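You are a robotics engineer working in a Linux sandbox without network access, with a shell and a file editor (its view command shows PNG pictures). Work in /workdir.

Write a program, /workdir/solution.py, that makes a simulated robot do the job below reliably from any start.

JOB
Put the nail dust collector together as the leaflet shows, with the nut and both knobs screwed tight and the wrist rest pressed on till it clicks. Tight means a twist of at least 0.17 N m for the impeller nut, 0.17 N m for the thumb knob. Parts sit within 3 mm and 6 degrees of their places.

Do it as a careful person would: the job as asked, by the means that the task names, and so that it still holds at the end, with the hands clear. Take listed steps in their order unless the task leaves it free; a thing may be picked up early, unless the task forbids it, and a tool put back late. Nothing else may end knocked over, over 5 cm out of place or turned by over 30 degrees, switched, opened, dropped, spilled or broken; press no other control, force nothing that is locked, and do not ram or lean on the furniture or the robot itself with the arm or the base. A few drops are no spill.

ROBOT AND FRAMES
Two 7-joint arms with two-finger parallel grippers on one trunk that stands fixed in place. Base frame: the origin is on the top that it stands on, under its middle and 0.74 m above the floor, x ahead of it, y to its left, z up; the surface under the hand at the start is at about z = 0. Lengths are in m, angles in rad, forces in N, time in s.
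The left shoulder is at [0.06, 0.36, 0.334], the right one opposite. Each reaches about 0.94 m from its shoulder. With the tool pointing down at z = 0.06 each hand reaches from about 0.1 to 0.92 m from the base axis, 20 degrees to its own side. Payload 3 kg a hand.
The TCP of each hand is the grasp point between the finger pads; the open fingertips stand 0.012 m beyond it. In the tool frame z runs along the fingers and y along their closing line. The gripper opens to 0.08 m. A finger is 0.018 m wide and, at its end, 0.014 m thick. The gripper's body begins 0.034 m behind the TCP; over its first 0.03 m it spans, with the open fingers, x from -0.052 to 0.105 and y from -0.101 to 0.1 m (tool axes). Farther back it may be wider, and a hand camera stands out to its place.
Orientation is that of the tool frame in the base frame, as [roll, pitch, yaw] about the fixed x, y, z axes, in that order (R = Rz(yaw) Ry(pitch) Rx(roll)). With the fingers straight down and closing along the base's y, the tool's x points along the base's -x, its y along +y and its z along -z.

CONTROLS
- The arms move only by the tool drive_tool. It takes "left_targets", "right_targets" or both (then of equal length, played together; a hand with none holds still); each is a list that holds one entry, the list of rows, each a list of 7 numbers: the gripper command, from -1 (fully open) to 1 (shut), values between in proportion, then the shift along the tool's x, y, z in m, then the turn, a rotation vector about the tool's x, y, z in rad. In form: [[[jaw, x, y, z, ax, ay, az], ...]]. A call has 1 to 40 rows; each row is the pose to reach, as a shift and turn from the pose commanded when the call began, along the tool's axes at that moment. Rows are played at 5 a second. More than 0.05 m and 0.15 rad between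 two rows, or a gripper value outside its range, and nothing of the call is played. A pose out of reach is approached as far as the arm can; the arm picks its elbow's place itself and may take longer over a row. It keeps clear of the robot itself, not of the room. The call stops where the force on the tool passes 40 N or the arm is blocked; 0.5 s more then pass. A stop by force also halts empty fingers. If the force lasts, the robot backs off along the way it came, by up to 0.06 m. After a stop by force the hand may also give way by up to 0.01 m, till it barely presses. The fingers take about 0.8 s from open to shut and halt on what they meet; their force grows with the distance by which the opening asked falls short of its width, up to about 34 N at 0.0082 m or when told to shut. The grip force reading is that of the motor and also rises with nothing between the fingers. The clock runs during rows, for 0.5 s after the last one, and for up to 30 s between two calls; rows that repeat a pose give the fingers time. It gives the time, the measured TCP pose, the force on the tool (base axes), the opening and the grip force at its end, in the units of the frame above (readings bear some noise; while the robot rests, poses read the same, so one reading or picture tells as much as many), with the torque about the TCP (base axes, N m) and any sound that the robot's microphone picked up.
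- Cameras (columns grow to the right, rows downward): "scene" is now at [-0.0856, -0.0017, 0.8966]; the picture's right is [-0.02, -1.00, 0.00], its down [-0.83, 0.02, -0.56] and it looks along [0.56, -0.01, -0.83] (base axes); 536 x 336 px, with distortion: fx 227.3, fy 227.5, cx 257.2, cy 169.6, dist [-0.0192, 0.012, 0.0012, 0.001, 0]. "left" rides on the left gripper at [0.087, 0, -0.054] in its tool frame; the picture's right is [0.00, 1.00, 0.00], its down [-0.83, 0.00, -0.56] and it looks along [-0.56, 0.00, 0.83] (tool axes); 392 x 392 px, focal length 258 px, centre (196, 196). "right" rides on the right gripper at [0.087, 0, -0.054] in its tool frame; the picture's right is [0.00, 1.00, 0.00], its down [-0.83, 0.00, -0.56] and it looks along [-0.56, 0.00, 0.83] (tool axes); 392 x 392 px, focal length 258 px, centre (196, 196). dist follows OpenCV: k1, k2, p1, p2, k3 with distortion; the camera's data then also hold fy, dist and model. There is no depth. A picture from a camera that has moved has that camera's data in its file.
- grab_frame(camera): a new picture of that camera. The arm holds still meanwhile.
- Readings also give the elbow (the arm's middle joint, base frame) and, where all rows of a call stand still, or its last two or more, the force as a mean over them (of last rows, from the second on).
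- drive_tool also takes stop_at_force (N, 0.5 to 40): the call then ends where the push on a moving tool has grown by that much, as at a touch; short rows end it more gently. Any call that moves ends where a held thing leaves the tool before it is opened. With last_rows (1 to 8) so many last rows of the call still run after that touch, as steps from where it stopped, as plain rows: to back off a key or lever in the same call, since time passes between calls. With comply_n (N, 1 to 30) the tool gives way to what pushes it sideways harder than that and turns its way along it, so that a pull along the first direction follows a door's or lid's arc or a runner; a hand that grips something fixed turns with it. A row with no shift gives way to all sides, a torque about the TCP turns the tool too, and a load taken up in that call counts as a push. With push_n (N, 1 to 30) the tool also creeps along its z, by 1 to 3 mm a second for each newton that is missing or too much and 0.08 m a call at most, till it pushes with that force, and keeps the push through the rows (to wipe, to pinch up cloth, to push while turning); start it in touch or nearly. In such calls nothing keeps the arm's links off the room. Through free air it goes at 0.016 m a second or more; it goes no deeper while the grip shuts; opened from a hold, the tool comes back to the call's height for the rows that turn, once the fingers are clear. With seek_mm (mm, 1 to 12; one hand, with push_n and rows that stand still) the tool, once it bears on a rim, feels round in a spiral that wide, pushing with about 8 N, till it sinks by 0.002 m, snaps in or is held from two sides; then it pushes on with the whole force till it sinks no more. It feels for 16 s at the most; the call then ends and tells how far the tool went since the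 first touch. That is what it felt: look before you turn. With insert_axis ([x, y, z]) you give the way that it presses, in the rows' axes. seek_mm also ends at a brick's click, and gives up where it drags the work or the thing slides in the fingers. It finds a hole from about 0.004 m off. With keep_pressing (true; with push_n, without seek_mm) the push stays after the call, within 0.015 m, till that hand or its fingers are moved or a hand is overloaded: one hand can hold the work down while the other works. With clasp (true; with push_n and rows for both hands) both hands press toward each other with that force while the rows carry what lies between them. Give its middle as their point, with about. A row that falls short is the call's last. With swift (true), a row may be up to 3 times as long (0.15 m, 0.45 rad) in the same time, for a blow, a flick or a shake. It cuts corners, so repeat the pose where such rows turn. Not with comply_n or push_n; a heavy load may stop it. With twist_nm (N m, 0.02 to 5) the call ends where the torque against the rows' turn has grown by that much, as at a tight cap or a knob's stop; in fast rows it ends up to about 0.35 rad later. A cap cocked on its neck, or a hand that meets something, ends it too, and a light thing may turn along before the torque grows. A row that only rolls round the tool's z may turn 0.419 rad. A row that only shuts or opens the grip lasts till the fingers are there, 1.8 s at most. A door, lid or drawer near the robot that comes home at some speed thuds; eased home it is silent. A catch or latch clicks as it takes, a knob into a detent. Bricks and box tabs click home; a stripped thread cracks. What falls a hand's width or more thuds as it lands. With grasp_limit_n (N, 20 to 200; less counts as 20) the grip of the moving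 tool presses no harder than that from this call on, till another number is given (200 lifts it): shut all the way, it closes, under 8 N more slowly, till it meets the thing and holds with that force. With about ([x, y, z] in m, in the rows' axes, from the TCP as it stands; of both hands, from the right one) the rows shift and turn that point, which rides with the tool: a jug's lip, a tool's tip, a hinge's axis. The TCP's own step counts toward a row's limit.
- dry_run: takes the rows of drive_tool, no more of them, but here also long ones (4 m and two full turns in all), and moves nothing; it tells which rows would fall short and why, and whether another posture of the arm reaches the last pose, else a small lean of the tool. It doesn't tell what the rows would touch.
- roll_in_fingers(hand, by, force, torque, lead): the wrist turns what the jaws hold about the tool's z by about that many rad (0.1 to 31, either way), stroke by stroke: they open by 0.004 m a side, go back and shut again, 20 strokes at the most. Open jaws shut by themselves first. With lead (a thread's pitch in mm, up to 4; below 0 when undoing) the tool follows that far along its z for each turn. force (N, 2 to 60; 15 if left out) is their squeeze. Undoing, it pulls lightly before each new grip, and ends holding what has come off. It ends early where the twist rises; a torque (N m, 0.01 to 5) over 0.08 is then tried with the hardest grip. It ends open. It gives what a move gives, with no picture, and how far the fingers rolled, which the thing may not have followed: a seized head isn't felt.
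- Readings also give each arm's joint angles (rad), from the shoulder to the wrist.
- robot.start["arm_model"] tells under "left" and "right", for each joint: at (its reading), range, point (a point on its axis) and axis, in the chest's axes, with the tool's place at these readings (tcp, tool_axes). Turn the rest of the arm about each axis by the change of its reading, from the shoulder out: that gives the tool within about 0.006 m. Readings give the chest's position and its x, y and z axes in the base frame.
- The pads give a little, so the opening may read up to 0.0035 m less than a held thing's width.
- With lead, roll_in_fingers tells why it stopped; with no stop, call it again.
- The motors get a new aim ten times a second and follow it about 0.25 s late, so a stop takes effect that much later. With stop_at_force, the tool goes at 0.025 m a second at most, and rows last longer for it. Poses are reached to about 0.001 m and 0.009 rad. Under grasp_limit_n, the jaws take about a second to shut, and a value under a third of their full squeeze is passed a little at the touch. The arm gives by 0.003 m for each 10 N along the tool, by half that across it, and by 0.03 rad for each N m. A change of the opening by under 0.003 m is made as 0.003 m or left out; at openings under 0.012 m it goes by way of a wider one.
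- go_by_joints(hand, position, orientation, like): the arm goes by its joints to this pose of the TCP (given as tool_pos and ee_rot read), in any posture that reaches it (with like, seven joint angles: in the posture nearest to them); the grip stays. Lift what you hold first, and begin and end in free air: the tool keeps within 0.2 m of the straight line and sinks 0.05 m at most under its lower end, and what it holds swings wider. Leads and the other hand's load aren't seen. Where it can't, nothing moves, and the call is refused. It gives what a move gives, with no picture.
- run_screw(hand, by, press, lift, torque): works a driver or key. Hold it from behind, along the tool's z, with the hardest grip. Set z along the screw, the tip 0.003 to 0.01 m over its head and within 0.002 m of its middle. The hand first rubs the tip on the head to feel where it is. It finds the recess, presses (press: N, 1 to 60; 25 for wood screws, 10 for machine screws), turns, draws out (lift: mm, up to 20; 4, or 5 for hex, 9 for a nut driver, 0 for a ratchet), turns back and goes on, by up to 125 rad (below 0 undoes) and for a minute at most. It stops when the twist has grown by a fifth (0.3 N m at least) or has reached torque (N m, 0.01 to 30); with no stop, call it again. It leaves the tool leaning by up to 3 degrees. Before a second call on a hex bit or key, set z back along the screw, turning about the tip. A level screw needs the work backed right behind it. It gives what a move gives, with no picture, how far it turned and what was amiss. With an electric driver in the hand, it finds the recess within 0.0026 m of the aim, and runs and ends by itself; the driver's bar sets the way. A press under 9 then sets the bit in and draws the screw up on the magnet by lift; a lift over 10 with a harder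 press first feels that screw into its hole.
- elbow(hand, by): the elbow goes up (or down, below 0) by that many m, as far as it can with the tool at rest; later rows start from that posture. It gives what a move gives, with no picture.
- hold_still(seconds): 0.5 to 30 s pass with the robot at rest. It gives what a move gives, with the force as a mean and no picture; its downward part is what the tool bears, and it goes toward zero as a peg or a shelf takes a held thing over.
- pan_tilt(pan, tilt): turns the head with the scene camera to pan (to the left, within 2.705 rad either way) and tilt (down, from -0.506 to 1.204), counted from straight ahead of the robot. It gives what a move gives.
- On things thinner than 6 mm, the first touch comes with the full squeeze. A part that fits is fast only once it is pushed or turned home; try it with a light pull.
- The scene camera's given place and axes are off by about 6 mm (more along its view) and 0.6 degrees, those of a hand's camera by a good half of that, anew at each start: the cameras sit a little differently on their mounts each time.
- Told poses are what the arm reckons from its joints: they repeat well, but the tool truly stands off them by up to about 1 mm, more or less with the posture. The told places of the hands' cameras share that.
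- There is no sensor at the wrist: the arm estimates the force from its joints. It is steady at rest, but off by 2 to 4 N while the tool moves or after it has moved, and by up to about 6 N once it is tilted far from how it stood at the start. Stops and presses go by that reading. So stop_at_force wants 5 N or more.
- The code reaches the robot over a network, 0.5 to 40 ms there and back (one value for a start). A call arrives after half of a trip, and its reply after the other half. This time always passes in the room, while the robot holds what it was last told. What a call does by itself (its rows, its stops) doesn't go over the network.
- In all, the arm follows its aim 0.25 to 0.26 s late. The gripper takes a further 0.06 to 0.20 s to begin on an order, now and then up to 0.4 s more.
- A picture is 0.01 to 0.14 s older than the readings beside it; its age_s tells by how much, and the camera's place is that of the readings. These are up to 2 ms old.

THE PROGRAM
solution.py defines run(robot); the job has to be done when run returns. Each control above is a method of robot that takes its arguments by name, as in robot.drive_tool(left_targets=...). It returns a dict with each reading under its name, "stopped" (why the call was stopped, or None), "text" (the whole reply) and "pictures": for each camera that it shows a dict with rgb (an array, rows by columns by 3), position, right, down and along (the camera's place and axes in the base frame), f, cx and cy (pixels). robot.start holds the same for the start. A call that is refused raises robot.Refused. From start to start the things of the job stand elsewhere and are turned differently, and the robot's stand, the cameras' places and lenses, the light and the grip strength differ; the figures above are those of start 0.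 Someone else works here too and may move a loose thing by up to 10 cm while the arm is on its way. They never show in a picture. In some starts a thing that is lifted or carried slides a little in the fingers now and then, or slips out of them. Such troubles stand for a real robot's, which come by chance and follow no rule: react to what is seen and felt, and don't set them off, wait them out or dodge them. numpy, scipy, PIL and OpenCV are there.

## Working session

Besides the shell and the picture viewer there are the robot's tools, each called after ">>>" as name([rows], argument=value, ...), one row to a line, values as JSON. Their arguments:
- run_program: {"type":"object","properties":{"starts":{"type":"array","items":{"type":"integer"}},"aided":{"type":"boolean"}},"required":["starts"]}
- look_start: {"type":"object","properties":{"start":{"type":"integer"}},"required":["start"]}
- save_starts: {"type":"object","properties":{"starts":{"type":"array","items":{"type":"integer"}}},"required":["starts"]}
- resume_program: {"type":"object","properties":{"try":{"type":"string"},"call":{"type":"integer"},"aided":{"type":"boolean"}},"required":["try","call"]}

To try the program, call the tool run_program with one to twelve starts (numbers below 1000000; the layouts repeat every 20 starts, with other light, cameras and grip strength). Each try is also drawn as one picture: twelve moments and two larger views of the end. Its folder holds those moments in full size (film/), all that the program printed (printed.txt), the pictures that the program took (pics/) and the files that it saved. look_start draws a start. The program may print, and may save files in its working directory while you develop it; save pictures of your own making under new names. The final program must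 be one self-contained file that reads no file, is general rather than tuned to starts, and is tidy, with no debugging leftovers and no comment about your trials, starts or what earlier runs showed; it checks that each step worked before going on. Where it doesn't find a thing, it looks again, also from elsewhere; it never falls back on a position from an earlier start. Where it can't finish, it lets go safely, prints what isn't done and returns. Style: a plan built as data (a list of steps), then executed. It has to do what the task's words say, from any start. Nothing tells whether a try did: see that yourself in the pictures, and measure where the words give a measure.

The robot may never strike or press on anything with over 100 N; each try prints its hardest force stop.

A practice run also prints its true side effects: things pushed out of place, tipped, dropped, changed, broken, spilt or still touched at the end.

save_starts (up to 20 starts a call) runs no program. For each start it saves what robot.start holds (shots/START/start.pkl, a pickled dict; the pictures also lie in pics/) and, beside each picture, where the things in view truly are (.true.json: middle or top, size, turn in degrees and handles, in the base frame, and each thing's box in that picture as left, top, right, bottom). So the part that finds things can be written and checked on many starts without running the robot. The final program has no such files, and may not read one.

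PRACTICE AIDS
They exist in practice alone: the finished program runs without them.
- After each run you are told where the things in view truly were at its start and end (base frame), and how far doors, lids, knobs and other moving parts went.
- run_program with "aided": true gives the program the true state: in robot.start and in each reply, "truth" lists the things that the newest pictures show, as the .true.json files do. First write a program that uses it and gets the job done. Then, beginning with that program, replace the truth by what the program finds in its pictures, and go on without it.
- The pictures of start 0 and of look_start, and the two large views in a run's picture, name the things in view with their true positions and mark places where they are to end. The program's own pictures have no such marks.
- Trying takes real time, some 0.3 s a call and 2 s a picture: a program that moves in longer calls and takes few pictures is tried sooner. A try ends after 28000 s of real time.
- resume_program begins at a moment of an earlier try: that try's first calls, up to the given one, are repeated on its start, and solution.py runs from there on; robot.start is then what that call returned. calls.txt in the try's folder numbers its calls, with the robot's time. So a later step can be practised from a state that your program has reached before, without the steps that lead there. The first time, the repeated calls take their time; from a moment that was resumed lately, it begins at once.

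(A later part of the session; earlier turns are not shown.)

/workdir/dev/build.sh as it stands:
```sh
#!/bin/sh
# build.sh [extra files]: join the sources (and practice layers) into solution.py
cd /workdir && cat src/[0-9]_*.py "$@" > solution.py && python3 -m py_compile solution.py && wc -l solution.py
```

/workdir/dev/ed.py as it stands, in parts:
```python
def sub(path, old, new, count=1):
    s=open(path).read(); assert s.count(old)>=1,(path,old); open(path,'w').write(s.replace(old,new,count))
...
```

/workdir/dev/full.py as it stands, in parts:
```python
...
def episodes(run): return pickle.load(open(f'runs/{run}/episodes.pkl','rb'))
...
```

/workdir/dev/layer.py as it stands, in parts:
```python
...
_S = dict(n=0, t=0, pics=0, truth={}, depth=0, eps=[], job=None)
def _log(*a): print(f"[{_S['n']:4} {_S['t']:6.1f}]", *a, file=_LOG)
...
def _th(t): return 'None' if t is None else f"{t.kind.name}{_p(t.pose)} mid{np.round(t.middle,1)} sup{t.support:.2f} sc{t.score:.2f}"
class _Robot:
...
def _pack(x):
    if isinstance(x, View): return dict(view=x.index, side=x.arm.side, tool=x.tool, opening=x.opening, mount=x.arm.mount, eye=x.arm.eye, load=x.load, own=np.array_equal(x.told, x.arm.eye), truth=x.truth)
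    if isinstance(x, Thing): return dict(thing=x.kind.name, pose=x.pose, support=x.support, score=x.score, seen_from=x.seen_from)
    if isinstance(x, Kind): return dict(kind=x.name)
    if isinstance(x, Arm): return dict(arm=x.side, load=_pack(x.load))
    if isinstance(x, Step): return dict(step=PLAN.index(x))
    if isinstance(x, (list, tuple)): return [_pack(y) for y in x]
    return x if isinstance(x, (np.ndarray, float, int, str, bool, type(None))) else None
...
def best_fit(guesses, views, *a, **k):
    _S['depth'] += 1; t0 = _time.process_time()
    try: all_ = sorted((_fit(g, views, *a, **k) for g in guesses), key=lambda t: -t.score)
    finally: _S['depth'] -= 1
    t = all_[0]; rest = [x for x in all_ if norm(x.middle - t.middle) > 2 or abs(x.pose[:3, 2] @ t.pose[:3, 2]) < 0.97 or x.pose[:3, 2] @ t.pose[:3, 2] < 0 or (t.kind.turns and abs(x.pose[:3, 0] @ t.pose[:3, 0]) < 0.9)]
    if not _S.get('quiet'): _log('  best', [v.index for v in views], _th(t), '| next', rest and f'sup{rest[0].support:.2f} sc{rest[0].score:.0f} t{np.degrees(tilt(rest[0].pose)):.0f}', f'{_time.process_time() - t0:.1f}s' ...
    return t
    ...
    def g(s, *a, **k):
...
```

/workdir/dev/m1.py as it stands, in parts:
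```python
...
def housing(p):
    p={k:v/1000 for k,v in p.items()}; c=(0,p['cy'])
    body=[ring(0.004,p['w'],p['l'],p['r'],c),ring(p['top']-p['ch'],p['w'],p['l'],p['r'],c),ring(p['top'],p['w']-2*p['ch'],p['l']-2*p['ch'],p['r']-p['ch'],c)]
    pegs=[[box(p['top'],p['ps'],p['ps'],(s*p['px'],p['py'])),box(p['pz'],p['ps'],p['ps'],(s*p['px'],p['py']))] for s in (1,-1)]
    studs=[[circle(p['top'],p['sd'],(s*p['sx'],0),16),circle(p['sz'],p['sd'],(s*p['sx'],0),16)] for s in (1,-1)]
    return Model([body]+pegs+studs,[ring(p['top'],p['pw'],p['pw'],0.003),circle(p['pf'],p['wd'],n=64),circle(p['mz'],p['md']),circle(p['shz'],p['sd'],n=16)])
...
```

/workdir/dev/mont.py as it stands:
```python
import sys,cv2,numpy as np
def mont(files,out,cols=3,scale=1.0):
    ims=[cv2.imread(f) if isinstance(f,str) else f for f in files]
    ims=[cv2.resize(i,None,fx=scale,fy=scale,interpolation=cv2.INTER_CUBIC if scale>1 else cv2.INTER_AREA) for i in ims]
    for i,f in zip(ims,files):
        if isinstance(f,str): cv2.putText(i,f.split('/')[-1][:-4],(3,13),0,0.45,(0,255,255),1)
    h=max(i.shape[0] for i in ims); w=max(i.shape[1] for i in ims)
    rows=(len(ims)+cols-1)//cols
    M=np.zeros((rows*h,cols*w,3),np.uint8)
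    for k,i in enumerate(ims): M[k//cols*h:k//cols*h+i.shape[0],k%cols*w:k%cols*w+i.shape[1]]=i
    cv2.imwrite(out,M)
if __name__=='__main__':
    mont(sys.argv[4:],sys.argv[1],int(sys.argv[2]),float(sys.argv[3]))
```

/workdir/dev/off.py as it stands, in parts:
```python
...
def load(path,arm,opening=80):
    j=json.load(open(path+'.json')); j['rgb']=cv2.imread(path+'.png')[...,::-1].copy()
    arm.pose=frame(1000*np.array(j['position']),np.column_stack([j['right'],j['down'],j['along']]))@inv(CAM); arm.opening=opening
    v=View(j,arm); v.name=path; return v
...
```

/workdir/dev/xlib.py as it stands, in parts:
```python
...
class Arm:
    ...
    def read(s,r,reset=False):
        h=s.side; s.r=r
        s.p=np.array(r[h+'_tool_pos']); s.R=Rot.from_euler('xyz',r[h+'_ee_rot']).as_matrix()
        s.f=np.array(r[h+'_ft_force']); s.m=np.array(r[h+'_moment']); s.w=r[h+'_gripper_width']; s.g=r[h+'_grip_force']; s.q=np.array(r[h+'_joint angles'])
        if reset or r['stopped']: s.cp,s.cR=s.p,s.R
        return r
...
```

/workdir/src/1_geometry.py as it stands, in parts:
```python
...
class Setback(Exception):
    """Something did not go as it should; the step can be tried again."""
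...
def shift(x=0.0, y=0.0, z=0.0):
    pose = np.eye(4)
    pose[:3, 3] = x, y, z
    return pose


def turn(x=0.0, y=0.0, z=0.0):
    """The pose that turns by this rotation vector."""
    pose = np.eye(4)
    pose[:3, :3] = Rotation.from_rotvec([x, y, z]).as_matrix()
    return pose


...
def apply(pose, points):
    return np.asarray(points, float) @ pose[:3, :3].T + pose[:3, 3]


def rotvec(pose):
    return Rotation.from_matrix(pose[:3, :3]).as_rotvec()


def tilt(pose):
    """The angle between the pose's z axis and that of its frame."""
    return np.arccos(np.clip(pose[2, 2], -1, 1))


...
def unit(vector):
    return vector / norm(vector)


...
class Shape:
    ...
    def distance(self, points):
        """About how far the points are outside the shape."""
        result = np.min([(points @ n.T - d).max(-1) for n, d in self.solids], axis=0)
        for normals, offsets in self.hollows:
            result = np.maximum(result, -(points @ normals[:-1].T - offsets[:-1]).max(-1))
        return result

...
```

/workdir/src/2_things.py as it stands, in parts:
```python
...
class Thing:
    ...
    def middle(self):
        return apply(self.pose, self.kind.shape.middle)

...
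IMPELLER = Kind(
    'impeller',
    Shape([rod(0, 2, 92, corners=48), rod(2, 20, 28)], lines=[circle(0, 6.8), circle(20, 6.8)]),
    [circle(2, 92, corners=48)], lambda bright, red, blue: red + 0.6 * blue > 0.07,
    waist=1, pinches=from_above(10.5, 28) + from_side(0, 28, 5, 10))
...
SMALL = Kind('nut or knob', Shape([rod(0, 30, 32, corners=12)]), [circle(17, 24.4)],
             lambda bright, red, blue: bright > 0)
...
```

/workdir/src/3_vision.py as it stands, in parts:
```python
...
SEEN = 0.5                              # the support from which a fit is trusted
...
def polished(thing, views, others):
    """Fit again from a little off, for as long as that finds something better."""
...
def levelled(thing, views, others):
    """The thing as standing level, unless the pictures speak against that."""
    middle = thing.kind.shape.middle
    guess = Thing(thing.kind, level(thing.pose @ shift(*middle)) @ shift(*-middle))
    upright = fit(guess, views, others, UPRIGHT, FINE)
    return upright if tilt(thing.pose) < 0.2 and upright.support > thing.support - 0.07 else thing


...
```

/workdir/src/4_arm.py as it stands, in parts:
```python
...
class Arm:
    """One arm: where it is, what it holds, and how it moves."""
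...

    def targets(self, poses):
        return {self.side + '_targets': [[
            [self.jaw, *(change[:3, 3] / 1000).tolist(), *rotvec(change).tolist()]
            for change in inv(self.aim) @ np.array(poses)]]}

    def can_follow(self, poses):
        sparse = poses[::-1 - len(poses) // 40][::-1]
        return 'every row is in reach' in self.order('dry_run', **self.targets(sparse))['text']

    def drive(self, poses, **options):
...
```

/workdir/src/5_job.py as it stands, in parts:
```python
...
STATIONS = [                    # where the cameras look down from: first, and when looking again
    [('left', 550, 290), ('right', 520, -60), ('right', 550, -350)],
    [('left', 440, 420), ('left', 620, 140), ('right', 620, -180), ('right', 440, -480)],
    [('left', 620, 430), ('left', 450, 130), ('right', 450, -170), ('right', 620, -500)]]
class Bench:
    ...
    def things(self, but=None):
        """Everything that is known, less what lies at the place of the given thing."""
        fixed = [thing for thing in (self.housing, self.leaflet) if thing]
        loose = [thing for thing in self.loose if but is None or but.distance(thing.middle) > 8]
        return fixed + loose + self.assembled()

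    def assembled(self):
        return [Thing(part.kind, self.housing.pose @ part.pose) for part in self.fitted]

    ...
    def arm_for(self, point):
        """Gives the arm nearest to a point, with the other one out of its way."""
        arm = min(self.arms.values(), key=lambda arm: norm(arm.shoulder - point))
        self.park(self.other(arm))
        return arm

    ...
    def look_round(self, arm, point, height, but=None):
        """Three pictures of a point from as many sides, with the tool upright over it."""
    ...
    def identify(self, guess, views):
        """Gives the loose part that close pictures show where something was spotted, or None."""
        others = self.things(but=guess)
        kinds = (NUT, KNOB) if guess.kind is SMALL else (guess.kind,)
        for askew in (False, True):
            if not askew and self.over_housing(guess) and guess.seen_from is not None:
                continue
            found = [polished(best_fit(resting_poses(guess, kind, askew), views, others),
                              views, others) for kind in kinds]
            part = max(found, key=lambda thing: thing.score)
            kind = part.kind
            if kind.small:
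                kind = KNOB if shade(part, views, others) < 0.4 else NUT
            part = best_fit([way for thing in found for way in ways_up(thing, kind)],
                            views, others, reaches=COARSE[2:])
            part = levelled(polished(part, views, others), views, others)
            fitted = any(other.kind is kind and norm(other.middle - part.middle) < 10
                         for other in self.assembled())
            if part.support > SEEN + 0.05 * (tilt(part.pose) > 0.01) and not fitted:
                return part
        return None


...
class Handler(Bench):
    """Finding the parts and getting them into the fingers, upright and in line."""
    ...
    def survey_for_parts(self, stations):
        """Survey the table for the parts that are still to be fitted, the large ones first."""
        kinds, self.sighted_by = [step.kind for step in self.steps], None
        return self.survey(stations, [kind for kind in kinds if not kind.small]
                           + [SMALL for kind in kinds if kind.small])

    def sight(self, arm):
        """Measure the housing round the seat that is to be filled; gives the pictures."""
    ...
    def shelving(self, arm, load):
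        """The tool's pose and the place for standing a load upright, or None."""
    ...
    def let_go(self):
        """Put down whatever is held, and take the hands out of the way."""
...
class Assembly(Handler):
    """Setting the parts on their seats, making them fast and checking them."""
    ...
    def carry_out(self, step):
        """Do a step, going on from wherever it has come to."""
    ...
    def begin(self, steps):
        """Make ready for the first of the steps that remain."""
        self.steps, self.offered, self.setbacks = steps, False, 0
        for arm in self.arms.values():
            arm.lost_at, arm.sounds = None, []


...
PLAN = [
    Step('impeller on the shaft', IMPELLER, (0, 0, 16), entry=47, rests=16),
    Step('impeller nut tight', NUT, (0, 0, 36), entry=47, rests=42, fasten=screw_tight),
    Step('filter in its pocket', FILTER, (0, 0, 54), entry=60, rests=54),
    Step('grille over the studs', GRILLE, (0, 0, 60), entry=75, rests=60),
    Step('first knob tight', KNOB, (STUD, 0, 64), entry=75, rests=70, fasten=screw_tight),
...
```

```bash
cd /workdir && python3 - <<'E'
exec(open('dev/ed.py').read())
sub(A, '''    def targets(self, poses):
        return {self.side + '_targets': [[
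            [self.jaw, *(change[:3, 3] / 1000).tolist(), *rotvec(change).tolist()]
            for change in inv(self.aim) @ np.array(poses)]]}
''', '''    def targets(self, poses):
        """The rows for these poses, with turns that run on smoothly past a half turn."""
        rows, last = [], np.zeros(3)
        for change in inv(self.aim) @ np.array(poses):
            vector = rotvec(change)
            last = vector - 2 * np.pi * unit(vector) if norm(vector - last) > np.pi else vector
            rows.append([self.jaw, *(change[:3, 3] / 1000).tolist(), *last.tolist()])
        return {self.side + '_targets': [rows]}
''')
E
cat dev/ed.py; for s in 10 8 13 14; do echo == $s; python3 dev/lg.py 027_start$s 0 99999 steps | grep -v "carry_out\|no clear way\|look_at_seat None\|slipped out\|check_load" | sed 's/ sc[0-9.]*//; s/-> //' | cut -c1-110 | awk '{k=$0; sub(/^[0-9]+ [0-9]+ /,"",k); if (k!=p) print $0; p=k}' ; done
```

```text
def sub(path, old, new, count=1):
    s=open(path).read(); assert s.count(old)>=1,(path,old); open(path,'w').write(s.replace(old,new,count))
def between(path, a, b, new):
    s=open(path).read(); i=s.index(a); j=s.index(b,i); open(path,'w').write(s[:i]+new+s[j:])
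G='src/1_geometry.py'; T='src/2_things.py'; V='src/3_vision.py'; A='src/4_arm.py'; J='src/5_job.py'; L='dev/layer.py'
== 10
92 112 identify impeller(323.1 -320.1 5.6 h-0.0 t7.2) sup0.81
104 127 pick load (-5.1 0.0 23.9 h0.0 t15.2) pinch 0 lean 15 bank 0 along -0.0
104 127 stand_up right
126 154 identify impeller(373.4 -316.3 5.7 h105.0 t0.0) sup0.80
137 165 pick load (0.2 0.0 22.5 h0.0 t0.1) pinch 0 lean 0 bank 0 along -0.0
139 167 INJECT impeller [431.5   39.05 110.  ]
339 362 identify impeller(424.3 -5.8 60.2 h-0.8 t26.1) sup0.74
350 389 pick load (-0.2 0.0 22.1 h0.0 t0.2) pinch 0 lean 0 bank 0 along -0.0
351 389 INJECT impeller [427.37  13.54 106.16]
548 540 RESULT impeller FAILED after drops 2
585 589 identify wrist rest(502.0 -332.9 5.9 h112.8 t0.0) sup0.85
596 600 pick load (-0.1 0.0 23.8 h0.0 t0.3) pinch 0 lean 0 bank 0 along 0.0
598 601 INJECT wrist rest [519.45 -54.87 105.07]
672 703 identify wrist rest(548.8 -91.4 3.4 h7.7 t25.1) sup0.56
676 709 SETBACK the wrist rest is not where it was
747 801 identify wrist rest(551.2 -107.9 17.5 h8.1 t90.5) sup0.78
759 814 pick load (18.7 -11.5 20.8 h-164.9 t90.0) pinch 2 lean 15 bank 0 along -22.0
759 814 hand_over right
776 834 stand_up left
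798 865 identify wrist rest(413.3 -291.4 28.3 h-105.8 t177.2) sup0.82
809 879 pick load (-0.4 0.0 1.3 h0.0 t180.0) pinch 1 lean 0 bank 0 along 0.0
809 879 hand_over right
828 908 stand_up left
937 1019 identify wrist rest(411.5 -291.3 5.2 h44.6 t0.0) sup0.87
948 1032 pick load (-0.4 0.0 25.1 h0.0 t0.1) pinch 0 lean 0 bank 0 along 0.0
950 1033 INJECT wrist rest [486.11 -84.66 107.04]
1025 1131 identify wrist rest(465.3 -137.8 5.2 h58.6 t4.7) sup0.88
1037 1145 pick load (-39.6 0.0 25.2 h0.0 t0.4) pinch 0 lean 0 bank 0 along 40.0
1039 1146 INJECT wrist rest [516.06 -19.52 112.91]
1113 1244 identify wrist rest(490.2 -30.8 59.5 h89.4 t0.0) sup0.81
1124 1263 pick load (-20.0 0.0 24.8 h0.0 t0.1) pinch 0 lean 0 bank 0 along 20.0
1134 1272 insert wrist rest after 10 calls, off [-0.37  0.18  1.35] grip 37.0
1152 1295 look_at_seat wrist rest(526.0 25.8 59.6 h80.4 t0.0) sup0.79
1152 1295 RESULT wrist rest fitted after drops 3
1220 1345 identify filter(356.9 406.0 5.7 h99.1 t0.0) sup0.85
1232 1361 pick load (-0.0 0.0 29.0 h0.0 t0.1) pinch 0 lean 0 bank 0 along 0.0
1234 1363 INJECT filter [424.06 114.44 125.  ]
1309 1458 identify None
1348 1536 identify filter(436.0 190.1 15.9 h172.0 t15.6) sup0.76
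1355 1550 SETBACK the fingers met something on their way to the filter
1489 1688 identify filter(436.1 190.4 15.1 h172.1 t14.9) sup0.78
1496 1702 SETBACK the fingers met something on their way to the filter
1500 1706 RESULT filter FAILED after drops 1
1539 1753 identify grille(521.6 431.2 5.8 h89.2 t0.0) sup0.77
1550 1766 pick load (0.3 0.0 29.5 h0.0 t0.1) pinch 0 lean 0 bank 0 along 0.0
1634 1864 identify grille(522.2 430.5 5.9 h89.5 t0.0) sup0.76
1646 1882 pick load (0.3 0.0 29.3 h0.0 t0.1) pinch 0 lean 0 bank 0 along 0.0
1648 1883 INJECT grille [442.53  79.26 125.  ]
1727 1984 identify None
1749 2037 identify grille(458.5 172.6 34.6 h-101.8 t158.7) sup0.56
1749 2037 SETBACK there is no room to grip the grille
1884 2198 identify None
1936 2306 SETBACK the housing is not where it was
1959 2313 RESULT grille FAILED after drops 1
1961 2313 END cpu 655.158533154
== 8
93 114 identify impeller(345.6 -368.4 6.2 h0.0 t0.0) sup0.88
105 127 pick load (-5.0 0.0 23.2 h0.0 t14.6) pinch 0 lean 15 bank 0 along -0.0
105 127 stand_up right
125 153 identify impeller(347.2 -421.4 5.4 h90.0 t6.4) sup0.88
137 167 pick load (-0.4 0.0 22.7 h0.0 t0.0) pinch 0 lean 0 bank 0 along -0.0
139 169 INJECT impeller [ 399.13 -155.29  110.  ]
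215 269 identify impeller(408.8 -230.4 17.7 h1.0 t15.5) sup0.86
226 297 pick load (-0.5 0.0 22.0 h0.0 t0.1) pinch 0 lean 0 bank 0 along -0.0
228 299 INJECT impeller [ 410.76 -180.03  125.  ]
311 403 identify impeller(424.9 -212.9 13.5 h0.3 t17.6) sup0.81
324 421 pick load (5.2 0.0 23.2 h0.0 t15.2) pinch 0 lean -15 bank 0 along -0.0
324 421 stand_up right
343 442 identify impeller(347.3 -420.7 5.0 h45.0 t6.5) sup0.90
355 455 pick load (-0.2 0.0 22.1 h0.0 t0.0) pinch 0 lean 0 bank 0 along -0.0
358 458 INJECT impeller [ 399.1  -153.51  110.  ]
549 612 RESULT impeller FAILED after drops 3
586 656 identify wrist rest(501.8 -350.1 5.7 h81.6 t0.0) sup0.89
598 670 pick load (39.8 0.0 25.5 h0.0 t0.0) pinch 0 lean 0 bank 0 along -40.0
600 671 INJECT wrist rest [ 496.41 -127.06  112.19]
675 768 identify wrist rest(500.9 -194.9 38.5 h102.4 t26.1) sup0.88
686 789 pick load (0.2 0.0 24.1 h0.0 t0.0) pinch 0 lean 0 bank 0 along 0.0
688 790 INJECT wrist rest [ 502.1  -165.14  125.  ]
764 889 identify wrist rest(457.0 -253.9 31.1 h160.4 t93.0) sup0.82
775 903 pick load (-0.2 -11.5 13.8 h179.9 t90.0) pinch 2 lean 0 bank 0 along 0.0
775 903 hand_over right
792 924 stand_up left
819 955 identify wrist rest(389.1 105.2 3.2 h44.6 t2.4) sup0.92
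830 967 pick load (0.0 0.0 28.7 h0.0 t0.0) pinch 0 lean 0 bank 0.2 along 0.0
832 968 INJECT wrist rest [440.23  28.97 105.22]
906 1063 identify wrist rest(423.4 116.8 26.0 h-41.3 t176.4) sup0.88
917 1075 pick load (-0.6 0.0 5.0 h0.0 t180.0) pinch 1 lean 0 bank 0.2 along 0.0
917 1075 hand_over left
938 1107 stand_up right
1035 1217 identify wrist rest(386.1 102.6 2.9 h119.3 t3.0) sup0.85
1046 1230 pick load (0.5 0.0 23.3 h0.0 t0.0) pinch 0 lean 0 bank 0 along 0.0
1057 1241 insert wrist rest after 11 calls, off [-0.49  0.32  1.52] grip 45.5
1075 1263 look_at_seat wrist rest(498.3 -56.0 59.4 h102.0 t0.0) sup0.80
1075 1263 RESULT wrist rest fitted after drops 3
1113 1312 identify filter(371.8 355.7 5.8 h123.3 t0.0) sup0.89
1125 1327 pick load (0.9 0.0 29.3 h0.0 t0.0) pinch 0 lean 0 bank 0 along 0.0
1127 1328 INJECT filter [404.01   1.53 125.  ]
1207 1427 identify filter(387.7 77.4 -0.2 h99.5 t0.0) sup0.83
1218 1442 pick load (-0.1 0.0 29.8 h0.0 t0.0) pinch 0 lean 0 bank 0 along 0.0
1220 1443 INJECT filter [397.27   1.   110.  ]
1300 1540 identify filter(399.8 82.4 -0.3 h105.4 t0.0) sup0.86
1311 1555 pick load (-0.1 0.0 29.6 h0.0 t0.1) pinch 0 lean 0 bank 0 along 0.0
1323 1566 insert filter after 12 calls, off [-0.62  0.31 -0.01] grip 45.5
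1334 1578 look_at_seat filter(407.1 -76.3 53.6 h101.6 t0.0) sup0.86
1334 1578 RESULT filter fitted after drops 2
1407 1630 identify grille(521.1 245.9 5.6 h84.9 t0.0) sup0.82
1418 1645 pick load (0.2 0.0 28.5 h0.0 t0.1) pinch 0 lean 0 bank 0 along 0.0
1420 1646 INJECT grille [431.47  -4.63 125.  ]
1502 1742 identify None
1524 1795 identify grille(416.0 -67.5 51.2 h-168.3 t0.0) sup0.50
1524 1795 SETBACK there is no room to grip the grille
1650 1915 RESULT grille FAILED after drops 1
1652 1915 END cpu 458.813079331
== 13
93 116 identify impeller(429.0 -496.6 5.4 h-0.0 t6.8) sup0.79
104 128 pick load (-0.0 0.0 22.4 h0.0 t0.2) pinch 0 lean 0 bank 0 along -0.0
106 130 INJECT impeller [ 458.19 -271.48  110.  ]
182 231 identify None
269 377 SETBACK the impeller is not to be found
346 497 identify None
389 571 identify impeller(455.9 -277.1 36.8 h1.5 t43.4) sup0.77
402 602 pick load (0.3 0.0 22.9 h0.0 t0.3) pinch 0 lean 0 bank 0 along -0.0
404 603 INJECT impeller [ 461.29 -262.93  125.  ]
485 711 identify impeller(462.2 -326.9 27.2 h67.7 t174.1) sup0.82
485 711 SETBACK there is no room to grip the impeller
559 813 identify impeller(462.0 -327.1 27.2 h68.3 t174.2) sup0.83
559 813 SETBACK there is no room to grip the impeller
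631 909 identify impeller(462.1 -327.1 27.3 h70.5 t174.1) sup0.84
631 909 SETBACK there is no room to grip the impeller
635 916 RESULT impeller FAILED after drops 2
672 960 identify wrist rest(605.9 -398.6 5.7 h48.2 t0.0) sup0.84
683 973 pick load (-0.2 0.0 23.6 h0.0 t0.3) pinch 0 lean 0 bank 0 along 0.0
685 974 INJECT wrist rest [ 571.82 -181.3   109.23]
760 1074 identify wrist rest(669.6 -246.5 23.0 h70.4 t179.8) sup0.81
771 1089 pick load (20.5 0.0 6.1 h0.0 t179.8) pinch 1 lean 0 bank -0.2 along -20.0
771 1089 hand_over right
792 1121 stand_up left
821 1157 identify wrist rest(451.9 48.7 4.2 h-90.1 t3.5) sup0.92
832 1170 pick load (0.6 0.0 23.8 h0.0 t0.1) pinch 0 lean 0 bank 0 along 0.0
834 1172 INJECT wrist rest [ 547.54 -113.75  125.  ]
909 1270 identify wrist rest(523.7 -4.9 31.6 h74.7 t26.0) sup0.68
920 1292 pick load (0.1 0.0 24.4 h0.0 t0.0) pinch 0 lean 0 bank 0 along 0.0
921 1292 INJECT wrist rest [534.3  -37.18  91.67]
995 1387 identify wrist rest(522.6 -0.6 0.1 h46.1 t0.0) sup0.88
1078 1486 identify wrist rest(522.6 -0.4 0.0 h46.0 t0.0) sup0.83
1160 1582 identify wrist rest(522.6 -0.6 -0.1 h46.0 t0.0) sup0.83
1172 1596 pick load (39.9 0.0 29.7 h0.0 t0.1) pinch 0 lean 0 bank 0.2 along -40.0
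1183 1607 insert wrist rest after 11 calls, off [-0.33 -1.34  0.03] grip 30.5
1201 1629 look_at_seat wrist rest(566.1 -144.9 59.7 h97.3 t0.0) sup0.80
1201 1629 RESULT wrist rest fitted after drops 3
1239 1680 identify filter(451.9 260.5 5.7 h75.7 t0.0) sup0.80
1250 1693 pick load (-0.0 0.0 30.3 h0.0 t0.1) pinch 0 lean 0 bank 0 along 0.0
1252 1695 INJECT filter [470.23 -95.04 145.  ]
1325 1790 identify filter(472.6 -11.0 34.3 h-121.2 t25.9) sup0.62
1332 1829 SETBACK the fingers met something on their way to the filter
1405 1919 identify filter(472.8 -10.6 34.0 h148.8 t25.9) sup0.74
1416 1961 pick load (-0.3 0.0 29.4 h0.0 t0.0) pinch 0 lean 0 bank 0 along 0.0
1418 1962 INJECT filter [471.98 -45.84 125.  ]
1492 2056 identify None
1532 2137 identify filter(505.3 -107.9 26.1 h140.4 t139.9) sup0.59
1532 2137 SETBACK there is no room to grip the filter
1603 2253 identify filter(488.8 -16.5 30.3 h7.2 t32.9) sup0.72
1614 2294 pick load (0.5 0.0 29.5 h0.0 t0.0) pinch 0 lean 0 bank 0 along 0.0
1626 2308 insert filter after 12 calls, off [ 0.04 -0.83  0.47] grip 30.6
1637 2320 look_at_seat filter(472.6 -157.4 53.6 h96.7 t0.0) sup0.77
1637 2320 RESULT filter fitted after drops 2
1674 2364 identify grille(604.4 156.3 5.4 h82.6 t0.0) sup0.77
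1685 2379 pick load (-0.2 0.0 29.5 h0.0 t0.4) pinch 0 lean 0 bank 0 along 0.0
1687 2380 INJECT grille [502.58 -87.63 125.  ]
1752 2460 SETBACK the right arm was stopped: stopped in row 5 (right): the force on the tool passed its limit 
1830 2551 identify None
1840 2585 identify grille(404.7 -172.8 -4.2 h97.2 t86.9) sup0.86
1840 2585 SETBACK there is no room to grip the grille
1918 2699 identify grille(459.7 -160.1 31.8 h97.2 t11.6) sup0.86
1918 2699 SETBACK there is no room to grip the grille
1922 2724 RESULT grille FAILED after drops 1
1925 2725 END cpu 891.512979563
== 14
94 117 identify impeller(525.4 -438.4 5.7 h-0.0 t7.1) sup0.80
105 129 pick load (-0.5 0.0 22.2 h0.0 t0.4) pinch 0 lean 0 bank 0 along -0.0
107 130 INJECT impeller [ 517.06 -127.89  110.  ]
184 236 identify impeller(523.8 -212.0 25.2 h151.9 t158.1) sup0.86
184 236 SETBACK there is no room to grip the impeller
258 336 identify impeller(523.8 -212.0 25.2 h151.8 t158.2) sup0.83
258 336 SETBACK there is no room to grip the impeller
332 442 identify impeller(523.8 -212.0 25.4 h152.4 t158.1) sup0.86
332 442 SETBACK there is no room to grip the impeller
336 448 RESULT impeller FAILED after drops 1
372 494 identify wrist rest(616.4 -349.1 5.6 h92.4 t0.0) sup0.85
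383 506 pick load (-0.4 0.0 25.3 h0.0 t0.1) pinch 0 lean 0 bank 0 along 0.0
385 507 INJECT wrist rest [ 612.19 -186.74  105.81]
459 610 identify wrist rest(596.5 -209.9 15.4 h178.0 t16.3) sup0.88
470 622 pick load (0.4 0.0 23.7 h0.0 t0.1) pinch 0 lean 0 bank 0 along 0.0
472 623 INJECT wrist rest [ 604.61 -161.91  110.65]
546 720 identify wrist rest(620.6 -221.7 27.1 h-39.5 t175.0) sup0.80
557 733 pick load (1.7 0.0 7.3 h0.0 t164.6) pinch 1 lean -15 bank -0.2 along 0.0
557 733 hand_over right
577 762 stand_up left
606 799 identify wrist rest(455.9 133.1 3.3 h-87.8 t2.8) sup0.90
690 910 identify wrist rest(450.1 132.7 3.1 h92.1 t2.6) sup0.87
701 924 pick load (0.1 0.0 24.4 h0.0 t0.1) pinch 0 lean 0 bank 0 along 0.0
703 925 INJECT wrist rest [563.99 -15.73 125.  ]
778 1025 identify wrist rest(535.2 92.6 -0.5 h121.7 t0.0) sup0.85
790 1039 pick load (-39.8 0.0 24.3 h0.0 t0.3) pinch 0 lean 0 bank 0 along 40.0
801 1051 insert wrist rest after 11 calls, off [0.01 0.09 1.49] grip 39.5
820 1076 look_at_seat wrist rest(609.4 -74.6 59.9 h84.2 t0.0) sup0.86
820 1076 RESULT wrist rest fitted after drops 3
857 1121 identify filter(461.6 286.6 6.0 h85.0 t0.0) sup0.82
868 1137 pick load (0.2 0.0 29.6 h0.0 t0.1) pinch 0 lean 0 bank 0 along 0.0
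870 1138 INJECT filter [509.82 -25.85 125.  ]
946 1235 identify filter(506.4 87.4 -0.3 h-95.9 t0.0) sup0.82
957 1250 pick load (-4.0 0.0 29.5 h0.0 t0.0) pinch 0 lean 0 bank 0 along 4.0
959 1251 INJECT filter [511.5  14.9 110. ]
1035 1348 identify filter(518.6 94.8 -0.1 h74.7 t0.0) sup0.86
1046 1364 pick load (-0.0 0.0 29.3 h0.0 t0.0) pinch 0 lean 0 bank 0 along 0.0
1058 1375 insert filter after 12 calls, off [-0.44  0.28  0.1 ] grip 39.5
1069 1387 look_at_seat filter(516.1 -65.0 53.7 h84.2 t0.0) sup0.83
1069 1387 RESULT filter fitted after drops 2
1105 1430 identify grille(612.2 273.0 5.5 h85.0 t0.0) sup0.77
1116 1445 pick load (0.6 0.0 28.7 h0.0 t0.3) pinch 0 lean 0 bank 0 along 0.0
1118 1447 INJECT grille [547.75  47.56 125.  ]
1193 1540 identify None
1215 1594 identify grille(499.2 -62.6 24.1 h84.1 t21.8) sup0.77
1215 1594 SETBACK there is no room to grip the grille
1287 1711 identify grille(503.4 -57.7 33.4 h83.8 t155.2) sup0.81
1287 1711 SETBACK there is no room to grip the grille
1358 1829 identify grille(502.9 -58.3 32.5 h83.9 t154.0) sup0.80
1358 1829 SETBACK there is no room to grip the grille
1361 1860 RESULT grille FAILED after drops 1
1363 1860 END cpu 491.528691627
```

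```bash
cd /workdir && cat > dev/sm.sh <<'E'
#!/bin/sh
# sm.sh RUN [from to]: short story of a run
python3 dev/lg.py $1 ${2:-0} ${3:-99999} steps | grep -v "carry_out\|look_at_seat None\|check_load\|END cpu" | sed 's/ sc[0-9.]*//; s/-> //; s/pick load ([^)]*)/pick/; s/ lean 0 bank 0 along -*0.0//; s/\.[0-9] / /g; s/wrist //; s/^\([0-9]*\) [0-9]* /\1 /' | cut -c1-100 | awk '{k=$0; sub(/^[0-9]+ /,"",k); if (k!=p) print $0; p=k}'
E
chmod +x dev/sm.sh; for s in 15 16 11 19; do echo == $s; dev/sm.sh 027_start$s | grep -v "slipped out\|no clear way" ; done
```

```text
== 15
93 identify impeller(430 -495 5 h0 t0.0) sup0.82
104 pick pinch 0
106 INJECT impeller [ 492.47 -224   110.  ]
182 identify impeller(484 -292 19 h0 t24.5) sup0.81
193 pick pinch 0
195 INJECT impeller [ 486.89 -270.55  110.  ]
292 SETBACK the impeller is not to be found
481 RESULT impeller FAILED after drops 2
519 identify rest(613 -375 5 h112 t7.9) sup0.88
531 pick pinch 0
533 INJECT rest [ 605  -242.59  110.47]
608 identify rest(637 -264 -0 h73 t0.0) sup0.82
620 pick pinch 0 lean 0 bank -0 along 40.0
622 INJECT rest [ 605.26 -244   109.46]
697 identify rest(671 -280 0 h86 t0.0) sup0.89
709 pick pinch 0 lean 0 bank 0 along 40.0
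711 INJECT rest [ 612.53 -241.69  108.37]
786 identify rest(652 -242 0 h100 t0.0) sup0.85
798 pick pinch 0 lean 0 bank -0 along 40.0
871 insert rest after 73 calls, off [ 0.48  1.28 -1.53] grip 44.7
889 look_at_seat rest(594 -166 59 h85 t0.0) sup0.81
889 RESULT rest fitted after drops 3
927 identify filter(494 168 5 h91 t0.0) sup0.71
938 pick pinch 0
940 INJECT filter [ 499  -120.82  125.  ]
1015 identify None
1055 identify filter(505 -23 31 h84 t34.4) sup0.77
1066 pick pinch 0 lean 0 bank 0 along 4.0
1068 INJECT filter [ 502.71 -101.05  125.  ]
1143 identify None
1184 identify filter(506 -22 31 h84 t34.1) sup0.78
1195 pick pinch 0 lean 0 bank 0 along 4.0
1207 insert filter after 12 calls, off [-0.29 -0.64  0.57] grip 44.7
1218 look_at_seat filter(500 -158 53 h85 t0.0) sup0.79
1218 RESULT filter fitted after drops 2
1257 identify grille(644 172 5 h91 t0.0) sup0.65
1268 pick pinch 0
1270 INJECT grille [532.17 -83.89 125.  ]
1343 identify None
1394 identify grille(571 -20 35 h81 t24.0) sup0.68
1405 pick pinch 0
1407 INJECT grille [ 514.81 -127   125.  ]
1481 identify None
1491 identify grille(488 -161 40 h85 t163.8) sup0.87
1491 SETBACK there is no room to grip the grille
1562 identify grille(486 -156 29 h84 t13.7) sup0.86
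1562 SETBACK there is no room to grip the grille
1635 identify grille(489 -150 35 h85 t157.1) sup0.82
1635 SETBACK there is no room to grip the grille
1638 RESULT grille FAILED after drops 2
== 16
94 identify impeller(498 -337 4 h-0 t5.8) sup0.83
105 pick pinch 0
178 identify impeller(499 -341 4 h-0 t5.4) sup0.83
189 pick pinch 0
191 INJECT impeller [522  -29.36 110.  ]
312 identify impeller(511 -88 30 h1 t43.2) sup0.81
325 pick pinch 0
327 INJECT impeller [515.52 -75.48 125.  ]
483 SETBACK the impeller is not to be found
574 RESULT impeller FAILED after drops 2
612 identify rest(610 -224 5 h172 t0.0) sup0.85
623 pick pinch 0
625 INJECT rest [616.63 -48.16 106.08]
698 identify rest(645 -86 25 h-64 t177.2) sup0.84
709 pick pinch 1 lean -15 bank -0 along 20.0
709 hand_over right
729 stand_up left
751 identify rest(588 -183 5 h-90 t0.0) sup0.89
762 pick pinch 0
764 INJECT rest [609.73 -27.66 111.99]
837 identify None
877 identify rest(645 -74 2 h48 t2.5) sup0.83
960 identify rest(639 -75 2 h49 t2.8) sup0.83
972 pick pinch 0 lean 0 bank -0 along 40.0
974 INJECT rest [620  -47.36 106.12]
1047 identify rest(707 -84 22 h43 t178.9) sup0.82
1059 pick pinch 1 lean 0 bank 0 along -40.0
1059 hand_over right
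1079 stand_up left
1101 identify rest(589 -161 5 h-45 t0.0) sup0.88
1112 pick pinch 0
1123 insert rest after 11 calls, off [-0.33 -0.27  1.63] grip 37.5
1142 look_at_seat rest(620 49 58 h96 t0.0) sup0.80
1142 RESULT rest fitted after drops 3
1179 identify filter(463 345 5 h89 t0.0) sup0.78
1190 pick pinch 0
1192 INJECT filter [506.92 135.17 125.  ]
1266 identify filter(505 186 2 h6 t3.2) sup0.81
1266 SETBACK there is no room to grip the filter
1335 identify filter(505 186 2 h-173 t3.1) sup0.79
1335 SETBACK there is no room to grip the filter
1405 identify filter(506 186 2 h-173 t2.9) sup0.79
1405 SETBACK there is no room to grip the filter
1409 RESULT filter FAILED after drops 1
1445 identify grille(657 422 3 h26 t3.4) sup0.76
1456 pick pinch 0
1458 INJECT grille [562.01 140.85 145.  ]
1530 identify None
1581 identify grille(590 214 33 h137 t19.2) sup0.71
1592 pick pinch 0
1594 INJECT grille [558.29 130.78 145.  ]
1668 identify None
1793 SETBACK the grille is not to be found
1866 identify None
1993 SETBACK the grille is not to be found
2066 identify None
2137 identify grille(648 176 30 h167 t29.2) sup0.75
2148 pick pinch 0 lean 0 bank 0 along 15.0
2160 insert grille after 12 calls, off [-0   0.09  0.64] grip 37.5
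2171 look_at_seat grille(527 38 59 h96 t0.0) sup0.77
2171 RESULT grille fitted after drops 2
== 11
92 identify impeller(458 -386 5 h-0 t0.0) sup0.84
103 pick pinch 0
105 INJECT impeller [441.71 -68.85 110.  ]
180 identify impeller(447 -130 0 h0 t0.0) sup0.84
191 pick pinch 0 lean 30 bank 0 along -0.0
191 stand_up right
207 identify impeller(461 -139 0 h-90 t0.0) sup0.83
219 pick pinch 0
221 INJECT impeller [443.47 -27.03 110.  ]
357 identify impeller(449 -68 72 h2 t16.2) sup0.81
368 pick pinch 0
369 INJECT impeller [451.68 -52.13 120.97]
506 identify impeller(449 -34 60 h2 t28.8) sup0.78
517 pick pinch 0
528 insert impeller after 11 calls, off [-0.26 -0.28 -0.  ] grip 36.6
539 look_at_seat impeller(437 10 16 h89 t0.0) sup0.84
539 RESULT impeller fitted after drops 3
576 identify rest(398 -214 4 h118 t5.9) sup0.92
588 pick pinch 0 lean 0 bank 0 along -40.0
590 INJECT rest [484.82 -69.88 125.  ]
726 identify rest(481 -177 22 h22 t178.2) sup0.86
738 pick pinch 1 lean 0 bank -0 along 40.0
738 hand_over right
758 stand_up left
780 identify None
819 identify rest(357 -420 0 h75 t0.0) sup0.90
831 pick pinch 0
915 RESULT rest FAILED after drops 1
951 identify filter(416 301 5 h94 t0.0) sup0.74
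962 pick pinch 0
964 INJECT filter [432.82  83  125.  ]
1158 RESULT filter FAILED after drops 1
1194 identify grille(581 377 4 h8 t3.7) sup0.70
1205 pick pinch 0
1207 INJECT grille [460.43  66.81 122.01]
1341 identify None
1380 identify grille(473 128 56 h130 t13.6) sup0.65
1391 pick pinch 0 lean 0 bank 0 along 7.5
1392 INJECT grille [456.08  88.07 118.06]
1528 identify None
1629 identify grille(478 116 56 h121 t11.3) sup0.63
1640 pick pinch 0
1650 insert grille after 10 calls, off [-0.01  0.61  0.19] grip 36.8
1661 look_at_seat grille(438 10 59 h90 t0.0) sup0.68
1661 RESULT grille fitted after drops 2
== 19
91 identify impeller(423 -347 5 h0 t0.0) sup0.85
102 pick pinch 0
104 INJECT impeller [ 428.99 -118.18  110.  ]
307 identify None
392 identify impeller(432 -148 21 h-1 t28.6) sup0.84
404 pick pinch 0
422 RESULT impeller FAILED after drops 1
460 identify rest(535 -246 5 h88 t0.0) sup0.88
471 pick pinch 0
473 INJECT rest [ 527.42 -104.45  111.77]
548 identify rest(538 -133 20 h57 t88.5) sup0.80
560 pick pinch 3 lean -15 bank 0 along 44.0
560 hand_over right
581 stand_up left
610 identify rest(452 181 2 h-75 t2.1) sup0.82
621 pick pinch 0
623 INJECT rest [499.45  38.08 111.71]
698 identify rest(488 113 35 h90 t29.5) sup0.86
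702 SETBACK the rest is not where it was
778 identify rest(490 124 32 h93 t26.4) sup0.84
789 pick pinch 0
874 identify rest(490 130 30 h95 t25.0) sup0.85
885 pick pinch 0
886 INJECT rest [513.04  24.89 102.36]
960 identify rest(511 97 59 h86 t0.0) sup0.50
971 pick pinch 0
1107 insert rest after 136 calls, off [-1.49  1.46 -2 ] grip 29.8
1121 SETBACK the rest is not where it was
1196 identify rest(517 -86 66 h76 t24.8) sup0.88
1207 pick pinch 0
1217 insert rest after 10 calls, off [-0.56 -0.13  1.18] grip 29.8
1235 look_at_seat rest(523 -33 59 h76 t0.0) sup0.83
1235 RESULT rest fitted after drops 3
1274 identify filter(429 391 5 h-170 t0.0) sup0.73
1285 pick pinch 0
1287 INJECT filter [431.19  42  125.  ]
1364 identify filter(429 154 -0 h81 t0.0) sup0.72
1375 pick pinch 0
1377 INJECT filter [430.92  54.49 125.  ]
1456 identify filter(474 139 -0 h78 t0.0) sup0.73
1460 SETBACK the filter is not where it was
1589 RESULT filter FAILED after drops 2
1626 identify grille(584 310 5 h81 t0.0) sup0.70
1637 pick pinch 0
1723 identify grille(585 310 5 h81 t0.0) sup0.66
1734 pick pinch 0
1736 INJECT grille [448.44  24.56 125.  ]
1931 identify None
2058 SETBACK the grille is not to be found
2062 RESULT grille FAILED after drops 1
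```

```bash
cd /workdir && cat dev/full.py && python3 - <<'E'
import pickle
eps=pickle.load(open('/workdir/runs/027_start14/episodes.pkl','rb'))
for e in eps:
    if e['name']=='identify' and e['call'] in (184,1215):
        v=e['args'][1][0]; print(e['call'], [t for t in v['truth'] if 'impeller' in t['name'] or 'grille' in t['name']][:3])
E
ls -la --time-style=full-iso runs/027_start16 runs/026_start15 | cut -c30-
```

```text
"""Offline: the whole program's namespace with a stand-in robot, and replay of logged episodes."""
import sys,json,glob,time,pickle,cv2,numpy as np
sys.path.insert(0,'dev')
from mont import mont
np.set_printoptions(precision=2,suppress=True,linewidth=220)
exec(''.join(open(f).read() for f in sorted(glob.glob('src/[0-9]_*.py'))))
class Dummy:
    start=pickle.load(open('shots/0/start.pkl','rb'))
    Refused=KeyError
KINDS={k.name:k for k in (HOUSING,LEAFLET,IMPELLER,NUT,KNOB,SMALL,FILTER,GRILLE,REST)}
def thing(d): return Thing(KINDS[d['thing']],d['pose'],d['support'],d['score'],d.get('seen_from'))
def episodes(run): return pickle.load(open(f'runs/{run}/episodes.pkl','rb'))
def job_for(ep):
    job=Assembly(Dummy); T=[thing(d) for d in ep['things']]
    job.housing,job.leaflet=T[:2]; job.fitted=[thing(d) for d in ep.get('fitted',[])]; job.loose=T[2:len(T)-len(job.fitted)]
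    return job
def picture_files(run): return sorted((f for f in glob.glob(f'runs/{run}/pics/*.png') if not f.split('/')[-1].startswith('000_')),key=lambda f:int(f.split('/')[-1].split('_')[0]))
def view_of(run,d,job=None):
    f=picture_files(run)[d['view']-1]; j=json.load(open(f[:-4]+'.json')); j['rgb']=cv2.imread(f)[...,::-1].copy()
    arm=Arm(Dummy,d['side']); arm.pose=arm.aim=d['tool']; arm.opening=d['opening']; arm.mount=d['mount']; arm.eyes=[d['eye']]
    if d['load']: arm.load=Thing(KINDS[d['load'][0]],d['load'][1])
    v=View(j,arm); v.name=f; v.truth=d['truth']; v.index=d['view']; return v
def P(T): return f"({T[0,3]:.1f} {T[1,3]:.1f} {T[2,3]:.1f} h{np.degrees(heading(T)):.1f} t{np.degrees(tilt(T)):.1f})"
def overlay(v,things,S=2,crop=None,others=()):
    im=cv2.resize(v.rgb.clip(0,255).astype(np.uint8)[...,::-1],None,fx=S,fy=S,interpolation=cv2.INTER_CUBIC); im=(255*(im/255.)**0.8).astype(np.uint8)
    for c in cv2.findContours(cv2.resize(np.uint8(v.free),None,fx=S,fy=S),cv2.RETR_LIST,cv2.CHAIN_APPROX_SIMPLE)[0]: cv2.polylines(im,[c],True,(255,255,0),1)
    for t in things:
        Q,off,sl,cl=match(t,v,[o for o in others if o is not t],2)
        for q,o,c in zip((v.project(Q)+0.5)*S-0.5,off,cl):
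            cv2.circle(im,(int(q[0]*16),int(q[1]*16)),14,(0,255,0) if abs(o)<1 and c>.5 else (0,0,255),-1,cv2.LINE_AA,4)
    if crop:
        c=(v.project(things[0].middle)*S).astype(int); h=crop*S//2; im=cv2.copyMakeBorder(im,h,h,h,h,0)[max(c[1],0):max(c[1],0)+2*h,max(c[0],0):max(c[0],0)+2*h]
    return im
184 [{'name': 'fan impeller', 'centre': [0.528, -0.213, 0.016], 'size': [0.092, 0.092, 0.02], 'yaw': 86.0, 'tilt': 158, 'foot_top_z': [-0.014, 0.046]}, {'name': 'top grille', 'centre': [0.612, 0.273, 0.021], 'size': [0.178, 0.127, 0.03], 'yaw': 85.0, 'tilt': 0, 'foot_top_z': [0.006, 0.036]}, {'name': 'impeller nut', 'centre': [0.476, -0.283, 0.014], 'size': [0.025, 0.025, 0.015], 'yaw': -134.0, 'tilt': 0, 'foot_top_z': [0.006, 0.021]}]
1215 [{'name': 'fan impeller', 'centre': [0.501, -0.207, 0.01], 'size': [0.092, 0.092, 0.02], 'yaw': 90.0, 'tilt': 180, 'foot_top_z': [0.0, 0.02]}, {'name': 'top grille', 'centre': [0.563, 0.101, 0.049], 'size': [0.178, 0.127, 0.03], 'yaw': 85.0, 'tilt': 19, 'foot_top_z': [0.006, 0.093]}, {'name': 'impeller nut', 'centre': [0.476, -0.283, 0.014], 'size': [0.025, 0.025, 0.015], 'yaw': -134.0, 'tilt': 0, 'foot_top_z': [0.006, 0.021]}]


4096 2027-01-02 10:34:06.672167500 +0000 .
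4096 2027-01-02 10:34:08.960167596 +0000 ..
2014 1970-01-01 00:00:00.000000000 +0000 calls.txt
   5 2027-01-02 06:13:51.590589088 +0000 episodes.pkl
0713 1970-01-01 00:00:00.000000000 +0000 film.png
1925 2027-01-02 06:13:51.583132153 +0000 log.txt
   0 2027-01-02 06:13:32.437560189 +0000 printed.txt
9956 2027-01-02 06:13:32.169949447 +0000 solution.py



4096 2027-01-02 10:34:09.016167599 +0000 .
4096 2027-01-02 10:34:08.960167596 +0000 ..
9933 1970-01-01 00:00:00.000000000 +0000 calls.txt
9917 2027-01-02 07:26:00.835314753 +0000 episodes.pkl
7643 1970-01-01 00:00:00.000000000 +0000 film.png
0004 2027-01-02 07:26:00.818491951 +0000 log.txt
 114 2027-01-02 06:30:39.675174672 +0000 printed.txt
9690 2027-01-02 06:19:57.412988414 +0000 solution.py
```

```bash
cd /workdir && python3 - <<'E'
exec(open('dev/ed.py').read())
sub(J, '''            fitted = any(other.kind is kind and norm(other.middle - part.middle) < 10
                         for other in self.assembled())
            if part.support > SEEN + 0.05 * (tilt(part.pose) > 0.01) and not fitted:
                return part
        return None
''', '''            if part.support > SEEN + 0.05 * (tilt(part.pose) > 0.01) and self.has_room(part):
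                return part
        return None

    def has_room(self, part):
        """Whether a loose part could be there, beside the table and all that is assembled."""
        points = apply(part.pose, part.kind.shape.points)
        return points[:, 2].min() > -5 and not any(
            other.distance(points).min() < -5
            or other.kind is part.kind and norm(other.middle - part.middle) < 10
            for other in [self.housing, *self.assembled()])
''')
E
cat > dev/tumble.py <<'E'


# ================= practice-only: drop parts over the housing again and again =================
_I = dict(armed=False, drops=0, dice=None, seed=False)
_drive, _insert = Arm.drive, Assembly.insert
class _Done(Exception): pass
def _iinsert(s, arm, step):
    if _I['drops'] >= _I['want'] and step.kind.small: raise _Done
    _I['armed'] = _I['drops'] < _I['want']
    try: return _insert(s, arm, step)
    finally: _I['armed'] = False
def _idrive(arm, poses, **o):
    if arm.load and _I['armed'] and not o:
        job = _S['job']; r = min(arm.load.kind.shape.radius, 50) * 0.5
        near = [i for i, p in enumerate(poses) if job.housing.distance([*p[:2, 3], 30]) < r and norm(p[:2, 3] - arm.aim[:2, 3]) > 5]
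        if near:
            _I['armed'] = False; _I['drops'] += 1; k = max(int(_I['dice'].choice(near[:4])), 1); _log('INJECT', arm.load.kind.name, poses[min(k, len(poses) - 1)][:3, 3])
            poses = (poses + poses[-1:])[:k + 1]
            rows = [[1.0 if i < k - 1 else float(max(1 - (arm.opening + 14) / 40, -1)), *(c[:3, 3] / 1000).tolist(), *rotvec(c).tolist()] for i, c in enumerate(inv(arm.aim) @ np.array(poses + poses[-1:]))]
            arm.robot.drive_tool(**{arm.side + '_targets': [rows]}); arm.aim = poses[-1]
            return _drive(arm, [arm.aim] * 2)
    return _drive(arm, poses, **o)
Assembly.insert, Arm.drive = _iinsert, _idrive
_find = Handler.find
def _seeded(s, kind):
    views = s.survey_for_parts(STATIONS[0])
    key = {'nut': 'impeller nut', 'knob': 'thumb knob', 'impeller': 'fan impeller'}.get(kind.name, kind.name)
    T = [t for v in views for t in v.truth or [] if key in t['name'] and 'board' not in t['name']]
    if not T: raise Setback('no truth')
    t = min(T, key=lambda t: norm(1000 * np.array(t['centre'][:2]) - s.housing.middle[:2])); c = 1000 * np.array(t['centre'])
    _log('RESULT truth', kind.name, c, t['yaw'], t['tilt'], 'spotted', [(np.round(g.middle - c), round(float(g.score), 2)) for g in s.loose + s.doubtful if g.kind is (SMALL if kind.small else kind) and norm((g.middle - c)[:2]) < 90])
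    s.loose = [g for g in s.loose if norm((g.middle - c)[:2]) > kind.shape.radius]
    arm = s.arm_for(c); s.sight(arm)
    close = s.look_round(arm, c + [*_I['dice'].normal(0, 0.1 * kind.shape.radius, 2), 0], 60 + 0.3 * kind.shape.radius)
    if not close: raise Setback('no look')
    G = [Thing(kind, shift(*c) @ turn(z=w) @ turn(y=np.radians(t['tilt'])) @ turn(z=q - w + np.radians(t['yaw']) * (1 if t['tilt'] < 90 else -1)) @ shift(*-kind.shape.middle))
         for w in around(16) for q in (around(8)[:4] if kind.turns and t['tilt'] > 45 else [0])]
    others = s.things()
    part = levelled(polished(best_fit(G, close, others), close, others), close, others)
    _log('RESULT seeded', _th(part))
    _S['eps'].append(dict(name='seeded', call=_S['n'], things=_pack(others), fitted=_pack(s.fitted), survey=_pack(views), close=_pack(close), truth=t, result=_pack(part), lost=[a.lost_at for a in s.arms.values()], kinds=[x.kind.name for x in s.steps]))
    return arm, part, close
def _ifind(s, kind, hint=None):
    if hint is None and _I['drops'] and (not kind.small or s.setbacks): return _seeded(s, kind)
    return _find(s, kind, hint)
Handler.find = _ifind
def _tumble(robot):
    job = Assembly(robot)
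    _I['dice'] = np.random.default_rng(int(abs(robot.start['left_tool_pos'][0]) * 1e4 + abs(robot.start['right_tool_pos'][1]) * 1e6))
    left = list(PLAN)
    for n, want in _ORDER:
        step = PLAN[n]; _I.update(drops=0, want=want)
        job.begin([step] + [s for s in left if s is not step])
        while job.setbacks < 2:
            before = _I['drops']
            try:
                job.carry_out(step); left.remove(step); _log('RESULT', step.kind.name, 'fitted after drops', _I['drops']); break
            except _Done:
                _log('RESULT', step.kind.name, 'held after drops', _I['drops'])
                for a in job.arms.values(): a.home = a.load and job.shelving(a, Thing(IMPELLER, a.load.pose))[0]
                job.let_go(); break
            except Setback as e:
                job.setbacks = 0 if _I['drops'] > before else job.setbacks + 1
                job.let_go()
                if _I['drops'] > before and _I['dice'].random() < 0.7: job.offered = False
        else: _log('RESULT', step.kind.name, 'FAILED after drops', _I['drops'])
    job.let_go()
_run = _tumble
_ORDER = [(0, 2), (1, 3), (2, 2), (3, 3), (4, 3)]
E
python3 - <<'E'
import re
s=open('/workdir/dev/tumble.py').read()
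s=s.replace("""                for a in job.arms.values(): a.home = a.load and job.shelving(a, Thing(IMPELLER, a.load.pose))[0]
""","""                for a in job.arms.values():
                    if a.load: a.home = (job.shelving(a, Thing(IMPELLER, a.load.pose)) or [a.home])[0]
""")
open('/workdir/dev/tumble.py','w').write(s)
E
dev/build.sh dev/layer.py dev/tumble.py
```

```text
1674 solution.py
```

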